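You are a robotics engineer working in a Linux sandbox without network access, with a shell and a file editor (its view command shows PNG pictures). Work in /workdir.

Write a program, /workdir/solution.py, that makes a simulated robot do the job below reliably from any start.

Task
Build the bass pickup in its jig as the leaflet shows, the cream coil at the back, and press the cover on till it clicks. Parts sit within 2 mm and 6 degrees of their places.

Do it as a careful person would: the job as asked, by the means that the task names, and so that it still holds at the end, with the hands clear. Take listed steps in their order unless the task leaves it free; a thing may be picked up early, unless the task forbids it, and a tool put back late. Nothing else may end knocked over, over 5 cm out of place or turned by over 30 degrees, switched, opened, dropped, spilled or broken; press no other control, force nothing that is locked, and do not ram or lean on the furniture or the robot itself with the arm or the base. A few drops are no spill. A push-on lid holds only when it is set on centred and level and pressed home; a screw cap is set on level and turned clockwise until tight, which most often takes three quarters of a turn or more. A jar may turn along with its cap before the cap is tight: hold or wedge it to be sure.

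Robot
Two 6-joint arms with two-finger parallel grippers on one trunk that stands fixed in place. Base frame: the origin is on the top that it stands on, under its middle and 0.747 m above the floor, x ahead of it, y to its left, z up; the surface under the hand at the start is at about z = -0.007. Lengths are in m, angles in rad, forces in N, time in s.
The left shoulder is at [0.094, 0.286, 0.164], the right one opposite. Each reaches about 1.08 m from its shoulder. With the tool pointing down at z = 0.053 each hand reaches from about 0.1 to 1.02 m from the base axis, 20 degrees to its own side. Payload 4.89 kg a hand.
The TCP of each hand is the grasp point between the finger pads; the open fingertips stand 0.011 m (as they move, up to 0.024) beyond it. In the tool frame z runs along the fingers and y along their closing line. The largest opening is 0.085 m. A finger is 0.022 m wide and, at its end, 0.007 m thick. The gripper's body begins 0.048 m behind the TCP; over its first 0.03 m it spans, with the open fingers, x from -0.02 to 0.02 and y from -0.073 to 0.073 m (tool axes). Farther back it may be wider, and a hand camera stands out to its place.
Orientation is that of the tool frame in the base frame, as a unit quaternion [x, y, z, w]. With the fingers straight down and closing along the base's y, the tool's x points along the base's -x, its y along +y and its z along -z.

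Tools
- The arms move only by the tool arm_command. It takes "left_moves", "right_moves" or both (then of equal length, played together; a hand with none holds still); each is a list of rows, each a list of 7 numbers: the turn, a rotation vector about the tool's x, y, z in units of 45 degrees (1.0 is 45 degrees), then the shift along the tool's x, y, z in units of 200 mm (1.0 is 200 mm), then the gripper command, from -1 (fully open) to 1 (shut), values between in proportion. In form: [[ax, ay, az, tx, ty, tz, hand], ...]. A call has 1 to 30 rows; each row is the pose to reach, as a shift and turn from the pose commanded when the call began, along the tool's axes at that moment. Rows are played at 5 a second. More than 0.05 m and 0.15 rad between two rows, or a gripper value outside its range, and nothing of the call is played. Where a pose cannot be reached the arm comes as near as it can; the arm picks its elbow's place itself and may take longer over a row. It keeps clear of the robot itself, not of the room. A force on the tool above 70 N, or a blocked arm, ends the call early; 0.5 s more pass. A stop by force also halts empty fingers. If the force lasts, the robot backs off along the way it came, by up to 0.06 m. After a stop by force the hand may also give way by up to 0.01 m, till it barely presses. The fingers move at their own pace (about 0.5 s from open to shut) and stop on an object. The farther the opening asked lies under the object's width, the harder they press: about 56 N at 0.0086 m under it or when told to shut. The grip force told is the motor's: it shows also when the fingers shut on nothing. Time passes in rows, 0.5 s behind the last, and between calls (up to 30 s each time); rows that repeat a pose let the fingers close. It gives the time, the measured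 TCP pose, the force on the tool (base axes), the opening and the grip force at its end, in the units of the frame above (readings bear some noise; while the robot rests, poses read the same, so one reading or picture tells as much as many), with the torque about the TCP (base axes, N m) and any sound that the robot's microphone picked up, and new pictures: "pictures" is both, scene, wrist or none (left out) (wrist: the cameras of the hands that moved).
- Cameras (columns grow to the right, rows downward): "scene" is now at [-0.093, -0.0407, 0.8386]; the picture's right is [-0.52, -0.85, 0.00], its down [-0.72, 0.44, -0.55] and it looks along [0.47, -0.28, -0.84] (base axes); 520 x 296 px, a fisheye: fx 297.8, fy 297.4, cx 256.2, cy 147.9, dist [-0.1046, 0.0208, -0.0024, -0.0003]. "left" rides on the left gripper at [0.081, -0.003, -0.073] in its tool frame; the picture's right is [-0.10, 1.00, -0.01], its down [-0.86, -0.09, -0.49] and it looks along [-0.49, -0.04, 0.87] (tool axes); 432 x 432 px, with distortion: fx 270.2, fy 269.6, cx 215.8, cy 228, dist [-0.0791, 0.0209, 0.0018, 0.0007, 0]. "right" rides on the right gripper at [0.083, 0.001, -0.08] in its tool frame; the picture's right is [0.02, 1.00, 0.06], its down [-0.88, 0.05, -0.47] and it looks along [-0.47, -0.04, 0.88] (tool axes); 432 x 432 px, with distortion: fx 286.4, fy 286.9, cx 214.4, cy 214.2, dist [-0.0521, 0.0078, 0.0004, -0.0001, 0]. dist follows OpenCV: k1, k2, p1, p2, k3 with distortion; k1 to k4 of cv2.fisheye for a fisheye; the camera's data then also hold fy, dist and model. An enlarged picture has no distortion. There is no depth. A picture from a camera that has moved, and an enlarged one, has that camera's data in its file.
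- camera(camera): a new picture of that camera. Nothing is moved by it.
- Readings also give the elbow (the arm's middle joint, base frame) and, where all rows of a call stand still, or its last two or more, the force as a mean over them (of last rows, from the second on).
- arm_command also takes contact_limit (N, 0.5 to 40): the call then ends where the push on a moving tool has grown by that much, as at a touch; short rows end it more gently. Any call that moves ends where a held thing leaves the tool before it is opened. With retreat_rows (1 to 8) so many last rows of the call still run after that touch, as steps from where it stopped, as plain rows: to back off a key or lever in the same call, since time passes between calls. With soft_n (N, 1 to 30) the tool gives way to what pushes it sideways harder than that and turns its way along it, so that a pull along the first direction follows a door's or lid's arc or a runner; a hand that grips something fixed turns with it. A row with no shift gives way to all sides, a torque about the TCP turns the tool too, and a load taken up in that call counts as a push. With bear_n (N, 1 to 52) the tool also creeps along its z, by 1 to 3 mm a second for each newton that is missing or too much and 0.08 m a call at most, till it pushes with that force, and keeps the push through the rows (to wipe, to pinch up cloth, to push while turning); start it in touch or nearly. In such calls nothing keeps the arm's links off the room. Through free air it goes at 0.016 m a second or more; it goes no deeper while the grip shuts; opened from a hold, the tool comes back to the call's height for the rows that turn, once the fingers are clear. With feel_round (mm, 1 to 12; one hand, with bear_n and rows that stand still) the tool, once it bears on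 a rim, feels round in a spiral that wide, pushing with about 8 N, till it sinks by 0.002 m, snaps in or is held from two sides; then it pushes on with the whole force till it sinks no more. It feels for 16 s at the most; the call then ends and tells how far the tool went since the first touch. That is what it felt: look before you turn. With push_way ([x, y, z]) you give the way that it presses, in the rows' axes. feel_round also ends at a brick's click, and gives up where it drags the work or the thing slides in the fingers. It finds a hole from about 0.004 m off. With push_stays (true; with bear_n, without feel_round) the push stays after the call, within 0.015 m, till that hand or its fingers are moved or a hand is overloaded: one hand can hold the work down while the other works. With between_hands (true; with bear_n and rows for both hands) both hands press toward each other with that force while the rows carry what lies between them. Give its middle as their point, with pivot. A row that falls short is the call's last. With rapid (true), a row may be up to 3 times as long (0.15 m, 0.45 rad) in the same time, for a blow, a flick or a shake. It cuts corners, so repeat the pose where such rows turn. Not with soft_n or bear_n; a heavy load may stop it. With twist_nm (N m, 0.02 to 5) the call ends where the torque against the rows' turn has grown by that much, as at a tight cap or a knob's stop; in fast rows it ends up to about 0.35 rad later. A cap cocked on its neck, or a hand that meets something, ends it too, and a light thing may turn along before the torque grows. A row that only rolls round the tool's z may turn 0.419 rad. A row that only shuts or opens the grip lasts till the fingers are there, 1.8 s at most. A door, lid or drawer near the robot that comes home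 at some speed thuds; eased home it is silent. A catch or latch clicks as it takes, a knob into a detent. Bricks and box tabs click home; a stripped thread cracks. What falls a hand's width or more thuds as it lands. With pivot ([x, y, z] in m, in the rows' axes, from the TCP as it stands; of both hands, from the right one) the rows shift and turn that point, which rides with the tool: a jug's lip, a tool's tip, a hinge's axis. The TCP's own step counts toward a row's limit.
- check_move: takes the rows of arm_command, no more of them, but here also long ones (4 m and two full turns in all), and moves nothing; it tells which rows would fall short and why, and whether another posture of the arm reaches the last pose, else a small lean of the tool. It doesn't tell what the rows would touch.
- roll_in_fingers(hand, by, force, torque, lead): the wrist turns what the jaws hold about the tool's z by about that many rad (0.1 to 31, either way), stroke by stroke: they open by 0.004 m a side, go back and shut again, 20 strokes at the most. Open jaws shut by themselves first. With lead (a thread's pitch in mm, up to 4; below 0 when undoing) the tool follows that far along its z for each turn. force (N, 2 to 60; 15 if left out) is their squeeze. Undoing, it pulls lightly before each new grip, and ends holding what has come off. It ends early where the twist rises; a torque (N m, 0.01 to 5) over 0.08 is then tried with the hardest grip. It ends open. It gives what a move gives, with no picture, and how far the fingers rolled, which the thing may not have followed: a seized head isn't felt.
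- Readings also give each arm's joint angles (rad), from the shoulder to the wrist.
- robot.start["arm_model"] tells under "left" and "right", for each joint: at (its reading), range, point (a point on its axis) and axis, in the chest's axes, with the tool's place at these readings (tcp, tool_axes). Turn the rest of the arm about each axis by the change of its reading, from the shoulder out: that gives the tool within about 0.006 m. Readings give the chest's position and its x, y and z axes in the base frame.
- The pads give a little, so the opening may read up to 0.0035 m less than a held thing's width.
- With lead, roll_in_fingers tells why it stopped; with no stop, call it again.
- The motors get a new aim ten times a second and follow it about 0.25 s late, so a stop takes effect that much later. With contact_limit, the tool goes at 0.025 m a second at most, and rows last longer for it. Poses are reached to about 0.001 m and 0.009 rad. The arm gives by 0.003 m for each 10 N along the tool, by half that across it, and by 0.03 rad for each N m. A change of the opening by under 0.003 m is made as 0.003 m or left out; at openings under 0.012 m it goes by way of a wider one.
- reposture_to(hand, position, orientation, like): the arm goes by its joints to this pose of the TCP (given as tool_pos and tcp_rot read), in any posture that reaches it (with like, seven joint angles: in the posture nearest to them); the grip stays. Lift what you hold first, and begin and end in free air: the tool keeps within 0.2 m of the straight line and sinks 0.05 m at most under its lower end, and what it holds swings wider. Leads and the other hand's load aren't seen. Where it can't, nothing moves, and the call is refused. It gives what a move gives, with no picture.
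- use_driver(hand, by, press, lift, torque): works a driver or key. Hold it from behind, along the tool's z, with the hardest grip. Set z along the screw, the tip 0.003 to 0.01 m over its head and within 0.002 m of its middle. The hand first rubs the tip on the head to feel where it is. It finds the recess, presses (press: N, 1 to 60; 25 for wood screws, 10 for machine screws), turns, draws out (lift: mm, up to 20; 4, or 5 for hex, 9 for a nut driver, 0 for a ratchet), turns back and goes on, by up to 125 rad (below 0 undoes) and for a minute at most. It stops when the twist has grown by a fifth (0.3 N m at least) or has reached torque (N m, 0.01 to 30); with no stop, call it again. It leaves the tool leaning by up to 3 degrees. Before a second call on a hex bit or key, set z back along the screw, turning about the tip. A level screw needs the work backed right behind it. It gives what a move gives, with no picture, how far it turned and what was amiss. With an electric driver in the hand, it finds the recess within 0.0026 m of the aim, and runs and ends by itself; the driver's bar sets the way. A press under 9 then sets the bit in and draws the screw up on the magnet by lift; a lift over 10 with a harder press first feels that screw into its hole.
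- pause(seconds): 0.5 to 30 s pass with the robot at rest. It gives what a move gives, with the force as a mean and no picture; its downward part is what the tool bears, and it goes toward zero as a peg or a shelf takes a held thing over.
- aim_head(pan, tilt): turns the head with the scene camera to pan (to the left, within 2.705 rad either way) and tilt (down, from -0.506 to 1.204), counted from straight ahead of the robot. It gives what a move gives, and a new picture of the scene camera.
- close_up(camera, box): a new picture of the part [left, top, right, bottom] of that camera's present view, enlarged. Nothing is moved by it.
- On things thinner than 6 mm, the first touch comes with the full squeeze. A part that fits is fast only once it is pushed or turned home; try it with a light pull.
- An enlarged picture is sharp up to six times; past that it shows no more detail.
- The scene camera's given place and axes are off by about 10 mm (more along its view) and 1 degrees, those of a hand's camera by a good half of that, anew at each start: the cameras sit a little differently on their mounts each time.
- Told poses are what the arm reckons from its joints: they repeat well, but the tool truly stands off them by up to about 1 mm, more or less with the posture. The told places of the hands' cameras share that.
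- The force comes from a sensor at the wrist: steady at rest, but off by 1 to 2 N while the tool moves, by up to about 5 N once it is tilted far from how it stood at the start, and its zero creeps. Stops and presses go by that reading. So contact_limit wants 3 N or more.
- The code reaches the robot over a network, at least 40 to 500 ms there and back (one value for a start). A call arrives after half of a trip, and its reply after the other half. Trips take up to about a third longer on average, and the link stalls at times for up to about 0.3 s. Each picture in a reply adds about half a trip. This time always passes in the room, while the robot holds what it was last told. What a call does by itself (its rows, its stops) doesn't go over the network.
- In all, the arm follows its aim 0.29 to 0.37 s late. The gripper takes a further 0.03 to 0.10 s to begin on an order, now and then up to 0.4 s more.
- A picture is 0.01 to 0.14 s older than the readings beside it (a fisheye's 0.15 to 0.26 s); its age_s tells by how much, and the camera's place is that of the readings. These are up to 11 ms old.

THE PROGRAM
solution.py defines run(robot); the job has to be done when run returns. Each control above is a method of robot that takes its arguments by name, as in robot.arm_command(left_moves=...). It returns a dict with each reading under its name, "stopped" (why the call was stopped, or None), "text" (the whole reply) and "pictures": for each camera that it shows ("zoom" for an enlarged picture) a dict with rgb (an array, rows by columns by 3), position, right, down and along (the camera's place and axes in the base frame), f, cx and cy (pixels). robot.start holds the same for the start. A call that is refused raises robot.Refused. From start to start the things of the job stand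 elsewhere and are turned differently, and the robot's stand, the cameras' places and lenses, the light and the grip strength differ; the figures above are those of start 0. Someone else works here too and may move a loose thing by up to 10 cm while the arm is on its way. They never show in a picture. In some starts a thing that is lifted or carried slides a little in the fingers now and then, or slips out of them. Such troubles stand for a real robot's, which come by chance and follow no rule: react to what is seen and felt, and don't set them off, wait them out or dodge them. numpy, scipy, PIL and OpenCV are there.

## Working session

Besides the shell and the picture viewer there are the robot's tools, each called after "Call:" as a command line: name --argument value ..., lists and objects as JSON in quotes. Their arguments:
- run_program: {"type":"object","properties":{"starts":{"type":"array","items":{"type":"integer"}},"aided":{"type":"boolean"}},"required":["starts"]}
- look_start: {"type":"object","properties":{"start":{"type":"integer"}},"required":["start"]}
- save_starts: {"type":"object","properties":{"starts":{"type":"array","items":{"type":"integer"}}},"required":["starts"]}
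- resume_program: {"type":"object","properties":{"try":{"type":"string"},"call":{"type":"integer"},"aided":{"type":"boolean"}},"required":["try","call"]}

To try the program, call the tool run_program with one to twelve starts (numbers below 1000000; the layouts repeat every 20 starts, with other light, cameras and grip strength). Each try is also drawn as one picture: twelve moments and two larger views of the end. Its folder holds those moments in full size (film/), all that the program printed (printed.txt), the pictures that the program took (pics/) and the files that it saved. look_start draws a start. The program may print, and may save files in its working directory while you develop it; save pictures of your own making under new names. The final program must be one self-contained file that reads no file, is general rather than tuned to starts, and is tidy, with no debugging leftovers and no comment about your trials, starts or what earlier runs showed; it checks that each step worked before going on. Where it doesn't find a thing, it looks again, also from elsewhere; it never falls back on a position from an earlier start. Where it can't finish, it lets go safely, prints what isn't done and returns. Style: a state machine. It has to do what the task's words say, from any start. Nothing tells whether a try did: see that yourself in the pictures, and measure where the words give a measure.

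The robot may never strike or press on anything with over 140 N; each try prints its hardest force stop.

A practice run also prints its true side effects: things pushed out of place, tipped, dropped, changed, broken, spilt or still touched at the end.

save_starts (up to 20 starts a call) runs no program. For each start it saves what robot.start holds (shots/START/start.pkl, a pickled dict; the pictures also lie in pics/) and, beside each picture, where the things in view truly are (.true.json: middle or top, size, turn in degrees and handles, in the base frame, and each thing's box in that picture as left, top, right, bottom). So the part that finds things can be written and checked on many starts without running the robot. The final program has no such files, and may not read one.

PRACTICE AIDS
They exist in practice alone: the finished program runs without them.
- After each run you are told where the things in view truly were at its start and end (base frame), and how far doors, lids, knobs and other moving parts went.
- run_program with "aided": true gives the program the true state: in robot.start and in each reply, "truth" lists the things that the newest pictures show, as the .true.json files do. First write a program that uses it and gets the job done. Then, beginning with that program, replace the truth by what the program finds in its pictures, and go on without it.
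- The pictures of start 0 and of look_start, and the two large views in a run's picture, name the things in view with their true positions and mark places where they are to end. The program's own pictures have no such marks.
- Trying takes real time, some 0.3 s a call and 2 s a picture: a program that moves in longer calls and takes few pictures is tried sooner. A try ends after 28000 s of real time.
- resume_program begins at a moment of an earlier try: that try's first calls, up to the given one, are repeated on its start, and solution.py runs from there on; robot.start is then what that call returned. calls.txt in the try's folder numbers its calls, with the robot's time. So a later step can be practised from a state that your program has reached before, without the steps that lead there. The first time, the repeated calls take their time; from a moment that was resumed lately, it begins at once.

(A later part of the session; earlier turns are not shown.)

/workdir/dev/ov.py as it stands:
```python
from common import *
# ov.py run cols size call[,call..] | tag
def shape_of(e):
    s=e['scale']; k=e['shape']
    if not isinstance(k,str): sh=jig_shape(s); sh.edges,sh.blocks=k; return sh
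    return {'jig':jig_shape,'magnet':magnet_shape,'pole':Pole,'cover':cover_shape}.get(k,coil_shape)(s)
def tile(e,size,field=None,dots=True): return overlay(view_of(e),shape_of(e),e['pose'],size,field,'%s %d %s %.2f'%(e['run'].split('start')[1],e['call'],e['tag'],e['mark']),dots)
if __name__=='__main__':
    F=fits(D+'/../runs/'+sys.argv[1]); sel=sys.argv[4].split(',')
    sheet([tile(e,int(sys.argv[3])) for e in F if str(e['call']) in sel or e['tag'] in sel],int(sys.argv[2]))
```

```bash
cd /workdir/dev && cat src/c_arm.py src/d_bench.py
```

```text
# ---------------------------------------------------------------- arms

WRIST_BACK, WRIST_LINK, SHOULDER_OFFSET = 242, 100, 133
MOST_ROLL = 2.85
WIDE_OPEN = 85.0
SCATTER = 0.3    # of where a move ends about its aim
PARK_HEIGHT, PARK_RADIUS, PARK_BEARING = 360, 430, 2.0


def fingertip(opening):
    """How far the fingertips stand beyond the TCP."""
    return np.interp(opening, (0, 9, 20.5, 35, 50.6, 68, 85), (24.15, 24.45, 24.65, 23.6, 21.15, 17.1, 11.1))


def hand_blocks(opening):
    """What of the hand hides things from its camera, in the tool frame."""
    tip, inner = fingertip(opening), opening / 2 - 0.3
    spans = [(-38, 38, -75, 75, -140, -50)]
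    for side in SIGNS:
        spans += [(-12, 12, side * inner, side * (inner + 9), tip - 38, tip + 0.7),
                  (-14, 14, side * (inner + 2), side * (inner + 22), tip - 50, tip - 18),
                  (-20, 20, side * (inner + 5), side * 75, -80, tip - 42)]
    return blocks_of(*spans)


def finger_points(opening):
    """Points all over the fingers but for their last few mm, which may come close to the ground."""
    tip = fingertip(opening)
    return np.array([(x, side * (opening / 2 + y), tip - back)
                     for back, thickness in ((3, 7.5), (6, 12), (13, 12.5), (20, 13), (30, 18), (42, 28))
                     for x, y, side in product(np.linspace(-11, 11, 5), (0, thickness / 2, thickness), SIGNS)])


HAND_BALLS = np.array([(0, -52, -55, 24), (0, 52, -55, 24), (0, 0, -95, 44), (0, 0, -135, 48), (0, 0, -190, 50),
                       (0, 0, -WRIST_BACK, 65), (85, 0, -90, 36)], float)


class Arm:
    """One arm with its gripper and hand camera."""

    def __init__(self, robot, side):
        self.robot, self.side = robot, side
        self.outward = 1 if side == "left" else -1
        self.base = (np.array(robot.start["arm_model"][side]["point"][0]) + robot.start["chest position"]) * 1000
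        self.clicked = False           # whether a click has been heard
        self.read(robot.start)
        self.aim = self.pose           # the commanded pose, which the rows of a call start from
        self.doubt = SCATTER ** 2      # the variance of its place
        self.width = WIDE_OPEN
        self.lens = robot.start["pictures"][side]
        self.mount = inv(self.pose) @ camera_pose(self.lens)
        self.correction = np.eye(4)
        self.calibrated = False
        self.jig_height = None

    def read(self, reply):
        rotation = Rotation.from_quat(reply[f"{self.side}_tcp_rot"]).as_matrix()
        self.pose = pose_of(np.array(reply[f"{self.side}_tool_pos"]) * 1000, rotation)
        self.opening = reply[f"{self.side}_opening"] * 1000
        self.clicked |= any(sound in str(reply.get("heard")) for sound in ("snap", "click"))

    def pan(self, pose):
        """The bearing of the plane that the arm folds in."""
        x, y, _ = apply(pose, (0, 0, -WRIST_BACK)) - self.base
        return np.arctan2(y, x) + self.outward * np.arcsin(min(SHOULDER_OFFSET / np.hypot(x, y), 1))

    def roll(self, pose):
        """About how far the last joint is turned from the middle of its range."""
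        return wrap(heading(pose) - self.pan(pose))

    def may_reach(self, pose):
        """A quick test of the last joint's range and of the nearness to the arm's own base."""
        return abs(self.roll(pose)) < MOST_ROLL and norm((apply(pose, (0, 0, -WRIST_BACK)) - self.base)[:2]) > 220

    def balls(self, pose):
        """Balls (x, y, z, radius) that enclose the hand's body, its camera and the wrist."""
        pan = self.pan(pose)
        across = np.array([-np.sin(pan), np.cos(pan), 0])
        back = np.cross(across, pose[:3, 2])
        knee = apply(pose, (0, 0, -WRIST_BACK)) + WRIST_LINK * back / norm(back)
        return np.vstack([np.c_[apply(pose, HAND_BALLS[:, :3]), HAND_BALLS[:, 3]],
                          (*knee, 70), (*knee + self.outward * SHOULDER_OFFSET * across, 70)])

    def path(self, goals, stride):
        """Poses on straight lines through the goals, turning the way that the last joint can go."""
        poses = [self.aim]
        for goal in goals:
            start = poses[-1]
            first, last = (self.pan(end) + self.roll(end) for end in (start, goal))
            level = turn(z=-first) @ start
            tilt = pose_step(inv(level) @ turn(z=-last) @ goal)[3:]
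            way = place(goal) - place(start)
            count = int(max(norm(way) / stride, (abs(last - first) + norm(tilt)) / 0.14)) + 1
            for share in np.arange(1, count + 1) / count:
                rotation = turn(z=first + share * (last - first)) @ level @ turn(*share * tilt)
                poses.append(pose_of(place(start) + share * way, rotation))
        return poses[1:]

    def rows(self, poses):
        steps = [pose_step(inv(self.aim) @ pose) for pose in poses]
        grip = float(np.clip(1 - 2 * self.width / WIDE_OPEN, -1, 1))
        return {f"{self.side}_moves": [np.r_[step[3:] / (PI / 4), step[:3] / 200, grip].tolist() for step in steps]}

    def command(self, poses, **options):
        """Plays one call; tells whether it ran to its end."""
        reply = self.robot.arm_command(**self.rows(poses), **options)
        self.read(reply)
        note('  cmd', self.side[0], len(poses), place(self.pose), 'err', pose_step(inv(poses[-1]) @ self.pose) * MR, 'F', reply[self.side + '_force'], 'open', self.opening, reply[self.side + '_gripper_force'], options or '', reply['stopped'] or '', reply.get('heard') or '', 't', reply['time_s'])  # DEV
        self.follow(poses, reply["stopped"])
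        return not reply["stopped"]

    def follow(self, poses, stopped):
        """Keeps track of the commanded pose, weighing what was asked against what is measured."""
        goal, way = poses[-1], place(poses[-1]) - place(self.aim)
        if stopped:
            goal = min(poses, key=lambda pose: norm(place(pose) - place(self.pose)))
            goal = shift(*way * (way @ (place(self.pose) - place(goal))) / (way @ way + 1e-9)) @ goal
        miss, turned = pose_step(inv(goal) @ self.pose), norm(pose_step(inv(self.aim) @ goal)[3:])
        if norm(miss[:3]) > 2.5 or norm(miss[3:]) > 0.025:
            goal, self.doubt = self.pose, SCATTER ** 2
        elif norm(way) > 1:
            self.doubt += (0.002 * norm(way)) ** 2 + 0.001
            gain = self.doubt / (self.doubt + SCATTER ** 2)
            goal = goal @ step_pose(np.r_[gain * miss[:3], 0.1 * (turned > 0.02) * miss[3:]])
            self.doubt *= 1 - gain
        self.aim = goal

    def move(self, *goals, stride=40, **options):
        """Goes through the goals; tells whether nothing stopped it."""
        poses = self.path(goals, stride)
        return all(self.command(poses[i:i + 20], **options) for i in range(0, len(poses), 20))

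    def reach(self, *goals, stride=40):
        """Moves through free air; tells whether the tool got to the last goal."""
        self.move(*goals, stride=stride)
        miss = pose_step(inv(goals[-1]) @ self.pose)
        return norm(miss[:3]) < 5 and norm(miss[3:]) < 0.05

    def can_reach(self, *goals):
        poses = self.path(goals, 40)
        picks = np.unique(np.linspace(0, len(poses) - 1, 30).round().astype(int))
        try:
            return "every row is in reach" in self.robot.check_move(**self.rows([poses[i] for i in picks]))["text"]
        except self.robot.Refused:
            return False

    def grip(self, width):
        self.width = width
        self.command([self.aim] * 3)

    def rise_to(self, z, stride=40):
        return self.pose[2, 3] >= z or self.move(at_height(self.aim, z), stride=stride)

    def swing(self, x, y):
        """Goes round its own base, high over everything, to above a place."""
        self.rise_to(PARK_HEIGHT)
        ends = [place(self.pose)[:2] - self.base[:2], (x, y) - self.base[:2]]
        radii = np.linspace(*(norm(end) for end in ends), 9)
        bearings = np.linspace(*(np.arctan2(end[1], end[0]) for end in ends), 9)
        rolls = np.linspace(self.roll(self.pose), 0, 9)
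        goals = []
        for radius, bearing, roll in list(zip(radii, bearings, rolls))[1:]:
            spot = shift(*self.base[:2], PARK_HEIGHT) @ shift(radius * np.cos(bearing), radius * np.sin(bearing))
            goals.append(spot @ turn(z=self.pan(spot @ DOWN) + roll) @ DOWN)
        return self.move(*goals, stride=48)

    def park(self):
        bearing = self.outward * PARK_BEARING
        return self.swing(*self.base[:2] + PARK_RADIUS * np.array([np.cos(bearing), np.sin(bearing)]))

    def look(self, point, field, screens=()):
        """An enlarged view of so many mm round a point."""
        box = zoom_box(self.lens, apply(inv(self.pose @ self.mount @ self.correction), point), field)
        picture = self.robot.close_up(camera=self.side, box=box)["pictures"]["zoom"]
        View.last_call = self.robot.calls  # DEV
        return View(picture, self.correction, [(self.pose, hand_blocks(self.opening)), *screens])


# ---------------------------------------------------------------- the kit and the bench

FLAT = np.eye(4)
LYING = turn(y=PI / 2)
LYING_NUDGES = np.array([shift(0, y, z) @ turn(x=yaw)
                         for y, z, yaw in product(range(-3, 4), range(-5, 6), (-0.1, 0, 0.1))])
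ANY_WAY = (5, 5, 5, 0.15, 0.15, 0.15)    # the spread of a part that has fallen
SURE = 0.53    # the agreement at which a hand camera's fit is believed


@dataclass(eq=False)
class Kind:
    """A sort of part and how it is handled."""
    name: str
    shape: Shape
    brightness: tuple    # range of its log brightness against the board's
    redness: tuple       # range of its log red against green
    tint: float          # the most that its log red, green and blue differ
    depth: float         # how far the fingertips reach below its top
    proud: float         # how far its top stands, seated, over what lies under the fingertips
    entry: float         # how high over its seat it first meets the assembly
    guided: float        # below this height over its seat it can only go home
    squeeze: float = 8   # how far under its width the fingers are told to go
    push: float = 5      # the force at which lowering it ends
    wound: bool = False
    snaps: bool = False

    @property
    def is_pole(self):
        return isinstance(self.shape, Pole)

    @property
    def field(self):
        return 60 if self.is_pole else 125

    def has_colour(self, view, pose):
        """Whether it has its colour there. A lying pole mirrors any, and a coil's flank shows the copper."""
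        if is_lying_pole(self.shape, pose):
            return True
        tone = view.tone(self.shape, pose)
        if tone is not None and self.wound and self.shape.edge_on(place(inv(pose) @ view.camera)):
            return tone[0] - tone[1] > 0.25
        return (tone is not None and self.redness[0] < tone[0] - tone[1] < self.redness[1] and np.ptp(tone) < self.tint
                and self.brightness[0] < tone.mean() - view.brightness < self.brightness[1])

    def mark(self, view, pose):
        """How much it looks as if one rested there."""
        mark = agreement([view], self.shape, pose)
        if self.is_pole and not is_lying_pole(self.shape, pose):
            mark += np.clip(shine(view, self.shape, pose), -0.03, 0.25)
        return mark

    def fit(self, views, guesses):
        """The fallen thing that several views show near one of the guessed poses, marked mostly by the worst view."""
        def mark(pose):
            marks = [self.mark(view, pose) * self.has_colour(view, pose) for view in views]
            return (np.mean(marks) + min(marks)) / 2

        poses = [refine(views, self.shape, best_fit(views, self.shape, guesses, ANY_WAY, 2)[0], ANY_WAY)]
        if self.is_pole:
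            level = tidied(self.shape, poses[0])
            nudges = LYING_NUDGES if is_lying_pole(self.shape, level) else [FLAT]
            guesses = [shift(z=z) @ level @ nudge for z, nudge in product(range(-3, 4), nudges)]
            poses.append(best_fit(views, self.shape, [level] + guesses, level_spread(level, 1), 3)[0])
        pose = poses[0] if mark(poses[0]) > mark(poses[-1]) + 0.1 else poses[-1]
        return Thing(self, tidied(self.shape, pose), mark(pose), fallen=True)


@dataclass(eq=False)
class Thing:
    kind: Kind
    pose: np.ndarray
    mark: float
    likely: bool = True
    fallen: bool = False

    @property
    def upright(self):
        return self.pose[2, 2] > 0.7

    @property
    def askew(self):
        return self.pose[2, 2] < 0.9998 and not self.kind.is_pole


@dataclass(eq=False)
class Step:
    """A part to be put into a seat, given in the jig's frame or in that of the step that holds it."""
    name: str
    kind: Kind
    offset: np.ndarray
    holder: object = None
    done: bool = False

    @property
    def seat(self):
        return self.holder.seat @ self.offset if self.holder else self.offset


def leaflet_steps(scale):
    """The leaflet's steps in their order, for a kit of this size."""
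    coil = coil_shape(scale)
    magnet = Kind("magnet", magnet_shape(scale), brightness=(-3, 0.15), redness=(-0.3, 0.3), tint=0.3,
                  depth=5.5, proud=7, entry=7.1, guided=2, squeeze=13, push=4)
    cream = Kind("cream coil", coil, brightness=(-0.15, 3), redness=(-0.3, 0.35), tint=0.6,
                 depth=7, proud=13, entry=5.8, guided=2, wound=True)
    black = Kind("black coil", coil, brightness=(-3, -0.05), redness=(-0.3, 0.35), tint=0.45,
                 depth=4.1, proud=0, entry=13, guided=5.1, wound=True)
    pole = Kind("pole", Pole(scale), brightness=(-0.7, 3), redness=(-0.2, 0.2), tint=0.28,
                depth=9, proud=3.8, entry=20, guided=15, push=8)
    cover = Kind("cover", cover_shape(scale), brightness=(-3, 3), redness=(0.35, 3), tint=3,
                 depth=11, proud=22, entry=20, guided=4, squeeze=6, snaps=True)
    steps = [Step("magnet", magnet, shift(z=magnet.shape.half[2]))]
    coil_height = SADDLE_TOP * scale + coil.half[2]
    pole_height = pole.shape.half[2] - coil_height
    coils = [Step(kind.name, kind, shift(0, side * 11.27 * scale, coil_height))
             for kind, side in ((cream, 1), (black, -1))]
    poles = [Step(f"pole {number} of the {holder.name}", pole, shift(x * scale, 0, pole_height), holder)
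             for holder in coils for number, x in enumerate(POLE_PLACES, 1)]
    return steps + coils + poles + [Step("cover", cover, shift(z=cover.shape.half[2]))]


class Bench:
    """What is known of the kit's board, of the assembly in the jig and of the parts that lie about."""

    def __init__(self, pose, scale):
        self.pose = self.jig = pose
        self.scale = scale
        self.steps = leaflet_steps(scale)
        self.loose = []
        table = BOARD_TOP - 11.7
        self.fixtures = scale * blocks_of(
            (-2000, 2000, -2000, 2000, table - 200, table),
            (-303, 303, -114, 197, table, BOARD_TOP),
            (103.6, 264.6, -57.6, 37.2, table, BOARD_TOP + 7),
            *[(x - 3, x + 3, -80, -52, table, BOARD_TOP + 6.6) for x in (-204.3, -155)])
        self.rack_holes = scale * np.array(list(product(127.2 + 37.9 * np.arange(4), (-38.6, 18.2))))
        leaning = pose @ shift(0, 205 * scale, table * scale) @ turn(x=-0.45)
        self.leaflet = leaning, blocks_of((-300, 300, 0, 200, 0, 305))
        self.refresh()

    def refresh(self):
        """Joins the jig and all that is seated in it into one shape."""
        self.assembly = shape = jig_shape(self.scale)
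        for step in self.steps:
            if step.done:
                part = step.kind.shape
                shape.blocks = np.vstack([shape.blocks, part.blocks + place(step.seat) + [[0.3], [-0.3]]])
                if not step.kind.is_pole:
                    edges = np.hstack([apply(step.seat, part.edges[:, :3]), part.edges[:, 3:]])
                    shape.edges = np.vstack([shape.edges, edges])
        self.solids = np.vstack([self.fixtures, shape.blocks])

    @property
    def screens(self):
        """What may hide a loose part from a camera."""
        return [(self.jig, self.assembly.blocks), (self.pose, self.fixtures[2:3] - [[0, 0, 0], [0, 0, 1]])]

    @property
    def board_top(self):
        return self.pose[2, 3] + BOARD_TOP * self.scale

    def ground(self, points):
        """The height of the highest fixed thing under each point."""
        local = apply(inv(self.pose), points)[:, None, :2]
        under = ((local >= self.solids[:, 0, :2]) & (local <= self.solids[:, 1, :2])).all(axis=2)
        return self.pose[2, 3] + np.where(under, self.solids[:, 1, 2], -np.inf).max(axis=1)

    def settle(self, shape, pose, eye):
        """Slides a pose along the line of sight to where the shape rests on what is under it."""
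        sight = (place(pose) - eye) / (pose[2, 3] - eye[2])
        feet = apply(pose, np.linspace(-0.8, 0.8, 17)[:, None] * shape.half * (shape.half == shape.half.max()))
        bottom = pose[2, 3] - shape.rise(pose)
        levels = np.unique(self.solids[:, 1, 2]) + self.pose[2, 3]
        level = max(level for level in levels if self.ground(feet + sight * (level - bottom)).max() > level - 0.01)
        sunk = apply(inv(self.pose), place(pose) + sight * (self.board_top - bottom))
        if isinstance(shape, Pole) and pose[2, 2] > 0.95 and norm(self.rack_holes - sunk[:2], axis=1).min() < 4:
            level = self.board_top
        return shift(*sight * (level - bottom)) @ pose

    def is_taken(self, seen, things=(), view=None):
        """Whether a sighting lies within a seated part or one of these things, or is only such a pole's gleam."""
        top = place(seen.pose) + (0, 0, seen.kind.shape.rise(seen.pose))
        for owner in *things, *(Thing(step.kind, self.jig @ step.seat, 1) for step in self.steps if step.done):
            points = [place(seen.pose) + (0, 0, 2)]
            if view and owner.kind.is_pole and seen.kind.is_pole and seen.upright:
                sight = top - place(view.camera)
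                points.append(top + sight * (owner.pose[2, 3] + owner.kind.shape.rise(owner.pose) - top[2]) / sight[2])
            if block_distance(apply(inv(owner.pose), points), owner.kind.shape.blocks).min() < 2.5:
                return True
        return False

    def sightings(self, views, kind, middle, reach, count):
        """Where parts of a kind seem to rest in an area, the likeliest first."""
        shape, found = kind.shape, []
        for rest in (FLAT, LYING) if kind.is_pole else (FLAT,):
            yaws = np.arange(0, PI, 0.06) if not kind.is_pole else [0] if rest is FLAT else np.arange(0, PI, 0.13)
            cell = 1.2 if not kind.is_pole else 0.7 if rest is FLAT else 1.0
            centre = np.add(middle, (0, 0, shape.rise(rest)))
            tried = 0
            for guess in scan(views, shape, rest, centre, reach, cell, yaws, 10 * count):
                view = central_view(views, guess)
                if tried < count and kind.has_colour(view, guess):
                    tried += 1
                    guess = self.settle(shape, guess, place(view.camera))
                    pose = refine([view], shape, guess, level_spread(guess))
                    if rest is LYING:
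                        pose, _ = best_fit([view], shape, [guess, *guess @ LYING_NUDGES], level_spread(guess), 2)
                    found.append(Thing(kind, pose, kind.mark(view, pose)))
        return sorted(found, key=lambda thing: -thing.mark)

    def fallen(self, views, kind, middle, reach):
        """Fits of a part in any attitude that all the views agree on, leaving out the known things."""
        shape, others = kind.shape, [thing for thing in self.loose if thing.likely]
        for view in views:
            level = [thing.pose for thing in self.sightings([view], kind, middle, reach, 12)]
            rough = [pose for pose in rummage(view, shape, middle, reach, 8000) if kind.has_colour(view, pose)]
            rough = [refine([view], shape, pose, ANY_WAY, (3, 2, 1, 0.6)) for pose in distinct(shape, rough, 4, 250)]
            rough = [pose for pose in level + rough if not self.is_taken(Thing(kind, pose, 0), others)]
            for pose in distinct(shape, sorted(rough, key=lambda pose: -kind.mark(view, pose)), 3, 20):
                fit = kind.fit(views, along_sight(pose, view, np.r_[0, -0.12:0.12:0.004]))
                gaps = self.distances(apply(fit.pose, shape.edges[:, :3]))
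                if gaps.min() < 6 and np.quantile(gaps, 0.1) > -3 - 4 * kind.is_pole and not self.is_taken(fit, others):
                    yield fit

    def distances(self, points, ignored=None):
        """How far each point is from everything but one thing."""
        solids = [(self.pose, self.solids), self.leaflet]
        solids += [(thing.pose, thing.kind.shape.blocks)
                   for thing in self.loose if thing.likely and thing is not ignored]
        return np.min([block_distance(apply(inv(frame), points), blocks) for frame, blocks in solids], axis=0)

    def clearance(self, arm, pose, opening, ignored=None):
        """How far a hand in this pose stays from everything but one thing."""
        balls = np.vstack([np.pad(apply(pose, finger_points(opening)), ((0, 0), (0, 1))), arm.balls(pose)])
        return (self.distances(balls[:, :3], ignored) - balls[:, 3]).min()

    def free_spots(self, radius):
        """Places on the bare board with nothing within the radius."""
        ring = np.vstack([circle(0, 0, share * radius, 16)[:, :3] for share in (0.3, 0.65, 1)])
        for x, y in product(range(-270, 271, 30), range(-80, 161, 30)):
            spot = self.pose @ shift(x, y, BOARD_TOP * self.scale)
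            if np.allclose(self.ground(apply(spot, ring)), self.board_top) and all(
                    block_distance(place(inv(thing.pose) @ spot)[None], thing.kind.shape.blocks)[0] > radius
                    for thing in self.loose):
                yield spot


def tidied(shape, pose):
    """A pose without a tilt that is too slight to be told. A pole stands under its top end or lies level."""
    if not isinstance(shape, Pole):
        return levelled(pose) if shape.rise(pose) < shape.half[2] + 1 else pose
    axis = pose[:3, 2] * np.copysign(1, pose[2, 2])
    if axis[2] > 0.75:
        return shift(*place(pose) + shape.half[2] * (axis - (0, 0, 1)))
    return shift(*place(pose)) @ turn(z=np.arctan2(axis[1], axis[0])) @ LYING


def along_sight(pose, view, shares):
    """The pose moved along the line of sight by these shares of its distance."""
    return [shift(*share * (place(pose) - place(view.camera))) @ pose for share in shares]


def level_spread(pose, rise=0.1):
    """A spread that leaves a thing free to slide and to turn about the vertical, but not to tilt."""
    upward = np.abs(pose[2, :3]) > 0.7
    return np.r_[np.where(upward, rise, 3), np.where(upward, 0.1, 0.002)]
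```

```bash
cd /workdir/dev && cat lg.sh; ls ../runs | tail -12; grep -n "inserted\|STATE\|hold\| jig\|second\|CAL" ../runs/024_start88/dev.log | head -150 | cut -c1-170
```

```text
awk -v a=$2 -v b=$3 '$1>=a && $1<=b' /workdir/runs/$1/dev.log | grep -vE "${4:-xxxx}" | sed -E "s/stopped in row.*(tool got|force|opened)/STOP/; s/ +/ /g; s/'contact_limit'/cl/" | cut -c1-170
023_start83
023_start86
024_start103
024_start106
024_start69
024_start80
024_start81
024_start82
024_start84
024_start85
024_start87
024_start88
1:0 STATE clear 
8:6 STATE find_bench 
27:44   CAL right [311.36  40.56  25.42] -1.69 scale 103.95 [ 1.15  3.53  9.91 -0.27  8.13 -5.05] miss 0.24
41:44 STATE choose magnet
42:44 STATE locate magnet
46:48 STATE grasp magnet
50:51   second [277.3  231.55  21.62] moved [-0.1  -0.38  0.53] foot 6.82 uv [-178.39  -54.87] 0.84
55:55 STATE carry magnet
57:57   hold still [ 0.03  0.6   0.01 -0.01 -1.84 11.86] 0.71 free [-0.47  0.05  0.88 -0.4   2.08  0.19] 0.84
58:58   jig [-0.1   0.03  0.    0.   -0.   -0.73] 0.79
61:60 STATE insert magnet
64:62   inserted [0.15 0.39 7.65] REFUSED
66:63 STATE insert magnet
69:65   inserted [-0.17  0.55  7.45] REFUSED
71:66 STATE insert magnet
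74:68   inserted [-0.17  0.44  7.76] REFUSED
76:69 STATE insert magnet
79:71   inserted [-1.31  0.17  7.46] REFUSED
81:72 STATE carry magnet
83:74   hold still [ 0.03  0.08  0.01 -0.01 -2.    2.15] 0.78 free [ 0.11  0.09 -0.09 -0.07 -7.15  1.92] 0.79
84:75   jig [-0.23  0.03  0.    0.   -0.01  0.15] 0.77
87:77 STATE insert magnet
90:79   inserted [-0.48  0.08  7.46] REFUSED
92:80 STATE insert magnet
95:82   inserted [-0.38  0.09  7.46] REFUSED
97:83 STATE insert magnet
100:85   inserted [-0.74 -0.06  7.67] REFUSED
102:86 STATE insert magnet
105:88   inserted [ 0.97 -0.86  7.47] REFUSED
107:89 STATE carry magnet
109:91   hold still [ 0.18 -0.07  0.01 -0.03 -1.6   1.11] 0.79 free [ 0.48 -0.04 -0.42 -0.03 -9.72  0.24] 0.84
110:92   jig [-0.33  0.04  0.    0.   -0.01 -0.39] 0.76
113:94 STATE insert magnet
116:96   inserted [-0.14  0.08  7.77] REFUSED
118:97 STATE insert magnet
121:99   inserted [ 0.66 -0.16  7.47] REFUSED
123:100 STATE insert magnet
126:102   inserted [-0.57 -0.01  7.67] REFUSED
128:103 STATE insert magnet
131:105   inserted [-1.07  0.03  7.47] REFUSED
133:106 STATE carry magnet
135:108   hold still [-0.18 -0.02  0.01 -0.02 -2.34 -1.56] 0.78 free [-0.31 -0.03  0.22 -0.16 -5.59 -1.21] 0.79
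136:109   jig [-0.25  0.06 -0.    0.    0.   -0.47] 0.75
139:111 STATE insert magnet
142:113   inserted [-0.15  0.81  7.58] REFUSED
144:114 STATE insert magnet
147:116   inserted [ 0.23 -1.46  7.58] REFUSED
149:117 STATE insert magnet
152:119   inserted [0.66 0.42 7.58] REFUSED
154:120 STATE insert magnet
157:122   inserted [-1.5  -0.04  7.58] REFUSED
159:123 STATE set_down magnet
165:128 STATE release magnet
169:131 STATE verify magnet
172:134   jig [-0.29  0.18  0.    0.   -0.02  0.29] 0.79
174:135 STATE press magnet
182:140 STATE survey magnet
198:150 STATE choose magnet
199:150 STATE locate magnet
206:157 STATE grasp magnet
210:160   second [433.3  -35.21  14.77] moved [-0.28 -0.21  0.36] foot -0.03 uv [ 58.08 125.31] 0.79
215:164 STATE carry magnet
217:166   hold still [ 0.16  0.08  0.01 -0.08 -1.55 -0.18] 0.79 free [-0.31  0.01  0.81 -0.31  5.3  -0.32] 0.85
218:167   jig [-0.35 -0.02  0.    0.   -0.01  0.08] 0.75
221:169 STATE insert magnet
224:171   inserted [-0.11 -0.45  7.51] REFUSED
226:172 STATE insert magnet
229:174   inserted [-0.45  0.65  7.71] REFUSED
231:175 STATE insert magnet
234:177   inserted [0.45 0.66 7.71] REFUSED
236:178 STATE insert magnet
239:180   inserted [-0.89  0.09  7.81] REFUSED
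241:181 STATE carry magnet
243:183   hold still [-0.1   0.04  0.   -0.11  0.41  0.54] 0.61 free [-0.46 -0.01  0.55 -0.38  8.72  0.37] 0.83
245:184   jig [-0.19  0.02 -0.    0.    0.   -0.39] 0.76
248:186 STATE insert magnet
251:188   inserted [-0.32 -0.24  8.47] REFUSED
254:189 STATE carry magnet
256:191   hold still [-0.24  0.64  0.    0.01 -2.06 10.94] 0.69 free [  0.03   0.67  -0.32   0.01 -18.92  10.25] 0.76
257:192   jig [-0.12 -0.08 -0.    0.    0.   -0.74] 0.78
260:194 STATE insert magnet
263:196   inserted [-0.62  0.3   7.2 ] REFUSED
265:197 STATE insert magnet
268:199   inserted [-1.04  0.45  7.1 ] REFUSED
270:200 STATE insert magnet
273:202   inserted [ 0.47 -0.64  7.6 ] REFUSED
275:203 STATE carry magnet
277:205   hold still [-0.04 -0.42  0.    0.01 -0.99  2.37] 0.71 free [  0.19  -0.4    0.02   0.07 -17.7    1.49] 0.83
278:206   jig [-0.34  0.17  0.   -0.01 -0.01  0.92] 0.76
281:208 STATE insert magnet
284:210   inserted [-0.52  0.49  7.  ] REFUSED
286:211 STATE insert magnet
289:213   inserted [0.75 0.27 7.6 ] REFUSED
291:214 STATE insert magnet
294:216   inserted [-0.8  -0.29  7.4 ] REFUSED
296:217 STATE insert magnet
299:219   inserted [-0.62 -0.17  7.4 ] REFUSED
301:220 STATE carry magnet
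303:222   hold still [ 0.06  0.27  0.01 -0.06 -1.54  0.38] 0.74 free [-0.01  0.26  0.29 -0.18 -8.2   0.48] 0.8
304:223   jig [-0.51  0.    0.   -0.   -0.01  0.07] 0.75
307:225 STATE insert magnet
310:227   inserted [-0.63  1.02  7.41] REFUSED
312:228 STATE insert magnet
315:230   inserted [-0.31 -1.06  7.21] REFUSED
317:231 STATE insert magnet
320:233   inserted [0.31 0.42 7.61] REFUSED
322:234 STATE insert magnet
325:236   inserted [-1.88 -0.08  7.41] REFUSED
327:237 STATE set_down magnet
333:242 STATE release magnet
337:245 STATE verify magnet
340:248   jig [-0.22  0.26 -0.   -0.   -0.03  0.17] 0.78
342:249 STATE press magnet
350:254 STATE survey magnet
366:264 STATE choose magnet
367:264 STATE locate magnet
373:270 STATE grasp magnet
377:273   second [432.99 -35.72  14.73] moved [-0.99 -1.27  2.95] foot -0.02 uv [ 58.61 125.07] 0.82
382:277 STATE carry magnet
384:279   hold still [-0.02 -0.04  0.01 -0.08 -2.03  0.68] 0.81 free [-0.29 -0.09  0.51 -0.33  0.91 -0.14] 0.78
385:280   jig [-0.26  0.07  0.   -0.   -0.    0.28] 0.76
388:282 STATE insert magnet
391:284   inserted [-0.14  0.44  7.47] REFUSED
393:285 STATE insert magnet
396:287   inserted [-0.04  0.18 -0.33] 
400:290 STATE verify magnet
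403:293   jig [-0.49  0.15  0.   -0.   -0.02 -0.14] 0.76
405:294 STATE press magnet
413:299 STATE accept magnet
414:299 STATE choose cream coil
415:299 STATE locate cream coil
419:303 STATE grasp cream coil
423:306   second [295.91 159.56  17.73] moved [ 0.05  0.04 -0.24] foot -0.04 uv [-111.82  -28.67] 0.83
428:310 STATE carry cream coil
430:312   hold still [ 1.04 -0.09  0.06  0.11 -3.6  -3.23] 0.81 free [ 0.63 -0.14  0.64  0.77  1.85 -2.91] 0.86
431:313   jig [-0.33  0.15  0.    0.   -0.    0.13] 0.72
434:315 STATE insert cream coil
437:317   inserted [-0.2   0.09  0.47] 
440:319 STATE verify cream coil
443:322   jig [-0.66 -0.01  0.   -0.02 -0.02 -0.14] 0.67
445:323 STATE press cream coil
452:327 STATE accept cream coil
453:327 STATE choose black coil
454:327 STATE locate black coil
458:331 STATE grasp black coil
462:334   second [392.18 219.1   17.8 ] moved [-0.3   0.34  0.  ] foot 0.07 uv [-179.94   56.28] 0.81
467:338 STATE carry black coil
469:340   hold still [-0.3   0.17  0.   -0.12  0.33 -0.76] 0.76 free [-0.47  0.14  0.25 -0.57  4.15 -0.65] 0.77
470:341   jig [-0.45  0.03  0.   -0.02 -0.01 -0.29] 0.52
473:343 STATE insert black coil
```

```bash
cd /workdir/dev && grep -n "def jig_shape" -A32 src/*.py | cut -c1-170; grep -n "def magnet_shape" -A8 src/*.py | cut -c1-170; grep -n "SADDLE_TOP\s*[,=]" src/*.py | head; sed -n 55,85p ../runs/024_start88/dev.log | cut -c1-260; ls ../runs/024_start88; sed -n 60,66p ../runs/024_start88/calls.txt | cut -c1-300
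```

```text
src/a_geo.py:239:def jig_shape(scale):
src/a_geo.py-240-    """The jig with the base plate in it. Origin: the plate's top; y points to the back."""
src/a_geo.py-241-    edges = [rectangle(-x, x, -y, y, z) for x, y, z in
src/a_geo.py-242-             ((49.5, 27.8, 1), (57.3, 35.6, 1), (57.3, 35.6, -3.3), (65.9, 44.1, -3.3), (65.9, 44.1, BOARD_TOP))]
src/a_geo.py-243-    spans = [(-65.9, 65.9, -44.1, 44.1, BOARD_TOP, -3.3), (-49.5, 49.5, -27.8, 27.8, -4, 0)]
src/a_geo.py-244-    for a in SIGNS:
src/a_geo.py-245-        spans += [(a * 49.5, a * 57.3, -35.6, 35.6, -4, 1), (-57.3, 57.3, a * 27.8, a * 35.6, -4, 1),
src/a_geo.py-246-                  (a * 36.6, a * 41.1, -7, 7, 0, SADDLE_TOP)]
src/a_geo.py-247-        for z in (0, SADDLE_TOP):
src/a_geo.py-248-            edges += [segment((a * x, -y, z), (a * x, y, z)) for x, y in ((36.6, 6.4), (41.1, 21.66))]
src/a_geo.py-249-        for b in SIGNS:
src/a_geo.py-250-            spans.append((a * 33, a * 41.1, b * 6.4, b * 21.66, 0, SADDLE_TOP))
src/a_geo.py-251-            corners = [(a * x, b * y) for x, y in ((36.6, 6.4), (33, 6.4), (33, 21.66), (41.1, 21.66))]
src/a_geo.py-252-            for i, z in product(range(3), (0, SADDLE_TOP)):
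src/a_geo.py-253-                edges.append(segment((*corners[i], z), (*corners[i + 1], z)))
src/a_geo.py-254-    return Shape(scale, edges, blocks_of(*spans), [(45.5, y, 1) for y in (12, 15, 18)], relief=12.0)
src/a_geo.py-255-
src/a_geo.py-256-
src/a_geo.py-257-POLE_PLACES = (-27, -9, 9, 27)
src/a_geo.py-258-SADDLE_TOP = 7.07
src/a_geo.py-259-BOARD_TOP = -13.9
src/a_geo.py:215:def magnet_shape(scale):
src/a_geo.py-216-    x, y, z = 35.67, 5.46, 3.42
src/a_geo.py-217-    spots = [(u, *spot) for u in range(-30, 31, 10) for spot in ((0, z), (0, -z), (y, 0), (-y, 0))]
src/a_geo.py-218-    return Shape(scale, cuboid(x, y, z), blocks_of((-x, x, -y, y, -z, z)), spots, bevel=0.2)
src/a_geo.py-219-
src/a_geo.py-220-
src/a_geo.py-221-def coil_shape(scale):
src/a_geo.py-222-    x, y, z = 40.62, 10.55, 6.5
src/a_geo.py-223-    edges = cuboid(x, y, z)
src/a_geo.py:258:SADDLE_TOP = 7.07
55 STATE carry magnet
56   cmd r 8 [311.4  40.4  82.9] err [ 0.43 -0.06  0.7  -0.35 -1.77 -1.62] F [-0.3, 0.3, -0.8] open 11.7 79.5    t 100.5
57   hold still [ 0.03  0.6   0.01 -0.01 -1.84 11.86] 0.71 free [-0.47  0.05  0.88 -0.4   2.08  0.19] 0.84
58   jig [-0.1   0.03  0.    0.   -0.   -0.73] 0.79
59   cmd r 3 [312.2  40.5  66. ] err [ 0.35 -0.21  0.04 -0.39 -3.6  -2.91] F [0.0, 0.1, -0.1] open 11.7 79.9    t 102.3
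60   cmd r 2 [312.1  40.6  62.1] err [ 0.17 -0.09 -0.06 -0.39 -3.6  -2.91] F [-0.1, -0.4, -0.3] open 11.7 80.1 {'contact_limit': 5}   t 103.4
60 STATE insert magnet
61   cmd r 1 [312.   40.4  61. ] err [ 0.39 -0.02 -0.46 -0.39 -3.6  -2.91] F [-0.1, -0.1, -0.5] open 11.7 79.7 {'contact_limit': 6}   t 104.3
62   cmd r 5 [312.4  40.6  59.6] err [ 0.12 -0.39 -8.16 -0.39 -3.6  -2.91] F [-0.3, -0.1, 0.7] open 11.7 79.5 {'contact_limit': 4} stopped in row 4 (right hand): the force on the tool changed by as much as was asked; the commanded pose now lies on the row's li
62   inserted [0.15 0.39 7.65] REFUSED
63   cmd r 2 [312.1  40.4  63.2] err [ 0.28 -0.03  0.4  -1.7  -2.12  3.65] F [-0.2, 0.0, -0.8] open 11.7 79.5    t 106.7
63 STATE insert magnet
64   cmd r 1 [312.1  40.6  60.9] err [ 0.27 -0.1  -0.36  0.93 -5.11 -2.91] F [0.0, 0.2, -0.5] open 11.7 79.9 {'contact_limit': 6}   t 107.6
65   cmd r 5 [312.6  40.9  59.4] err [-0.25 -0.58 -7.95 -0.48 -3.09 -2.62] F [-0.2, -0.1, 0.7] open 11.7 79.8 {'contact_limit': 4} stopped in row 3 (right hand): the force on the tool changed by as much as was asked; the commanded pose now lies on the row's li
65   inserted [-0.17  0.55  7.45] REFUSED
66   cmd r 2 [312.3  40.4  62.8] err [ 0.4  -0.25  0.6  -1.79 -1.57 -2.02] F [0.0, 0.0, -0.8] open 11.7 79.8    t 109.9
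66 STATE insert magnet
67   cmd r 1 [312.4  40.5  61.1] err [-0.17 -0.41 -0.56  0.19  4.86  5.55] F [-0.1, 0.1, -0.6] open 11.7 79.7 {'contact_limit': 6}   t 110.8
68   cmd r 5 [312.5  41.1  59.7] err [-0.67 -0.43 -8.26  0.17  4.38  5.  ] F [-0.2, 0.1, 1.1] open 11.7 79.7 {'contact_limit': 4} stopped in row 4 (right hand): the force on the tool changed by as much as was asked; the commanded pose now lies on the row's lin
68   inserted [-0.17  0.44  7.76] REFUSED
69   cmd r 2 [312.1  40.8  63.1] err [-0.3   0.02  0.6   0.09  4.38  0.27] F [-0.1, 0.2, -0.5] open 11.7 79.8    t 113.2
69 STATE insert magnet
70   cmd r 2 [311.9  41.9  60.8] err [-0.49  0.26 -0.25 -1.7  -2.1   2.73] F [0.0, 0.2, -0.6] open 11.7 79.4 {'contact_limit': 6}   t 114.3
71   cmd r 5 [312.4  42.1  59.4] err [-0.83 -0.16 -7.95 -1.53 -1.89  2.46] F [0.0, 0.1, 0.9] open 11.7 79.8 {'contact_limit': 4} stopped in row 4 (right hand): the force on the tool changed by as much as was asked; the commanded pose now lies on the row's line
71   inserted [-1.31  0.17  7.46] REFUSED
72   cmd r 2 [311.5  40.9  63.7] err [ 0.69  0.51 -0.3  -1.53 -1.87 -4.1 ] F [0.1, 0.1, -0.8] open 11.7 79.8    t 116.7
72 STATE carry magnet
73   cmd r 1 [311.5  41.1  72.8] err [-0.15  0.56  0.24 -1.7  -2.1   2.73] F [-0.1, 0.3, -0.7] open 11.7 79.8    t 117.6
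74   hold still [ 0.03  0.08  0.01 -0.01 -2.    2.15] 0.78 free [ 0.11  0.09 -0.09 -0.07 -7.15  1.92] 0.79
75   jig [-0.23  0.03  0.    0.   -0.01  0.15] 0.77
76   cmd r 1 [312.   40.9  65.8] err [ 0.04  0.16  0.24 -1.53 -1.89  2.46] F [-0.2, -0.1, 0.0] open 11.7 79.8    t 119.0
calls.txt
dev.log
film
film.png
fits.pkl
pics
printed.txt
solution.py
60 103.4 s arm_command
61 104.3 s arm_command
62 105.6 s arm_command
63 106.7 s arm_command
64 107.6 s arm_command
65 108.8 s arm_command
66 109.9 s arm_command
```

```bash
cd /workdir/dev && cat build.py; cat w4.py; cat w1.py; ls ../shots | head -30; cat ../shots/0/pics/*scene.true.json | head -c 2500
```

```text
import sys,glob,os
d=os.path.dirname(os.path.abspath(__file__))
src=''.join(open(f).read() for f in sorted(glob.glob(d+'/src/[a-z]_*.py')))
if 'final' in sys.argv:
    src=''.join(l for l in src.splitlines(True) if not l.rstrip().endswith('# DEV'))
else:
    src+='''

MR = np.array([1, 1, 1, 1e3, 1e3, 1e3])
np.set_printoptions(precision=2, suppress=True, linewidth=200, legacy='1.25')
class Counting:
    def __init__(s, robot): s.robot, s.calls, s.start, s.Refused = robot, 0, robot.start, robot.Refused
    def __getattr__(s, name):
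        def call(**kw):
            r = getattr(s.robot, name)(**kw); s.calls += 1; Counting.n = s.calls
            return r
        return call
def keep(tag, view, shape, scale, pose, mark):
    import pickle
    if not isinstance(shape, str): shape = (shape.edges, shape.blocks)
    with open('fits.pkl', 'ab') as f:
        pickle.dump(dict(tag=tag, call=view.call, camera=view.camera, screens=view.screens, shape=shape, scale=scale, pose=pose, mark=mark), f)
def note(*a):
    with open('dev.log', 'a') as f:
        print(getattr(Counting, 'n', 0), *[round(float(x), 2) if isinstance(x, (float, np.floating)) else x for x in a], file=f)
'''
    if len(sys.argv)>1: src+=open(sys.argv[1]).read()
open(d+'/../solution.py','w').write(src)
compile(src,'solution.py','exec'); print(len(src.splitlines()),'lines')
from ov import *
ims=[]
for a in sys.argv[1:]:
    r,sel=a.split(':'); F=fits(D+'/../runs/'+r.replace('_','_start'))
    for e in F:
        if str(e['call']) in sel.split(','):
            v=view_of(e); sh=shape_of(e); pose=e['pose']; s=np.sign(place(inv(pose)@v.camera)[0])
            for end in (s,-s) if e['tag']!='jig' else (s,):
                c=pose@shift(end*36*e['scale'],0,3); sh2=shape_of(e)
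                ed=v.outline(sh,pose)
                im=overlay(v,sh,c,300,30,'%s %d %s'%(r,e['call'],e['tag']),False)
                k=300/(30*v.pixels_per_mm(c)); cc=v.project(place(c))
                for p in v.project(apply(pose,ed[:,:3])): cv2.circle(im,tuple(np.round(((p-cc)*k+150)*8).astype(int)),8,(0,255,255),-1,cv2.LINE_AA,3)
                ims.append(im)
sheet(ims,6)
from ov import *
import re
kindname=sys.argv[1]
for d in sorted(glob.glob(D+'/../runs/01[3-9]_*')+glob.glob(D+'/../runs/02*')):
    if not os.path.exists(d+'/fits.pkl'): continue
    F=[]; f=open(d+'/fits.pkl','rb')
    while True:
        try: F.append(pickle.load(f))
        except EOFError: break
    out=[]; st=''
    for l in open(d+'/dev.log'):
        w=l.split()
        if 'STATE' in l: st=' '.join(w[3:])
        if ' inserted ' in l and st.startswith(kindname):
            c=int(w[0]); v=np.array(re.search(r'\[(.*)\]',l).group(1).split(),float)
            j=[e for e in F if e['tag']=='jig' and e['call']<=c][-1]
            s=np.sign(place(inv(j['pose'])@j['camera'])[0])
            out.append('%s(%.1f %.1f %.1f)'%('R' if 'REFUSED' in l else 'ok',s*v[0],s*v[1],v[2]))
    print(os.path.basename(d).replace('start',''),'%.3f'%j['scale'] if out else '',' '.join(out))
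0
1
2
3
4
40
41
42
43
44
45
46
47
48
49
5
6
60
61
62
63
64
65
66
67
68
69
7
{"time_s": 0.0, "things": [{"name": "bar magnet", "centre": [0.169, 0.219, 0.015], "size": [0.07, 0.011, 0.007], "yaw": -121.0, "tilt": 0, "foot_top_z": [0.011, 0.018], "box": [123, 276, 146, 284]}, {"name": "cream coil", "centre": [0.229, 0.222, 0.011], "size": [0.079, 0.021, 0.013], "yaw": -87.0, "tilt": 0, "foot_top_z": [0.005, 0.017], "box": [113, 252, 141, 276]}, {"name": "black coil", "centre": [0.305, 0.167, 0.011], "size": [0.079, 0.021, 0.013], "yaw": -32.0, "tilt": 0, "foot_top_z": [0.005, 0.017], "box": [124, 222, 139, 250]}, {"name": "pickup cover", "centre": [0.343, -0.011, 0.016], "size": [0.087, 0.049, 0.023], "yaw": -175.0, "tilt": 0, "foot_top_z": [0.005, 0.028], "box": [161, 185, 188, 217]}, {"name": "pickup leaflet", "centre": [0.578, 0.085, 0.126], "size": [0.42, 0.193, 0.265], "yaw": -95.0, "tilt": 0, "foot_top_z": [-0.007, 0.259], "box": [51, 76, 191, 213]}, {"name": "blue band t-shirt", "centre": [0.654, 0.458, 0.035], "corners": [[0.598, 0.333, -0.002], [0.746, 0.398, 0.048], [0.713, 0.566, 0.014], [0.511, 0.522, -0.004]], "top_z": 0.124, "own_corners": [[0.639, 0.569, -0.005], [0.677, 0.442, -0.005], [0.526, 0.545, -0.005], [0.713, 0.533, -0.006]], "lies_open": 0.13, "neck": [0.629, 0.331, -0.004], "box": [23, 156, 80, 232]}, {"name": "pickup kit board", "centre": [0.284, 0.049, 0.006], "size": [0.591, 0.305, 0.026], "yaw": -87.0, "tilt": 0, "foot_top_z": [-0.007, 0.019], "box": [75, 148, 276, 313]}, {"name": "pickup base plate", "centre": [0.242, 0.047, 0.023], "size": [0.096, 0.054, 0.015], "yaw": -87.0, "tilt": 0, "foot_top_z": [0.016, 0.031], "box": [153, 220, 191, 253]}]}
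```

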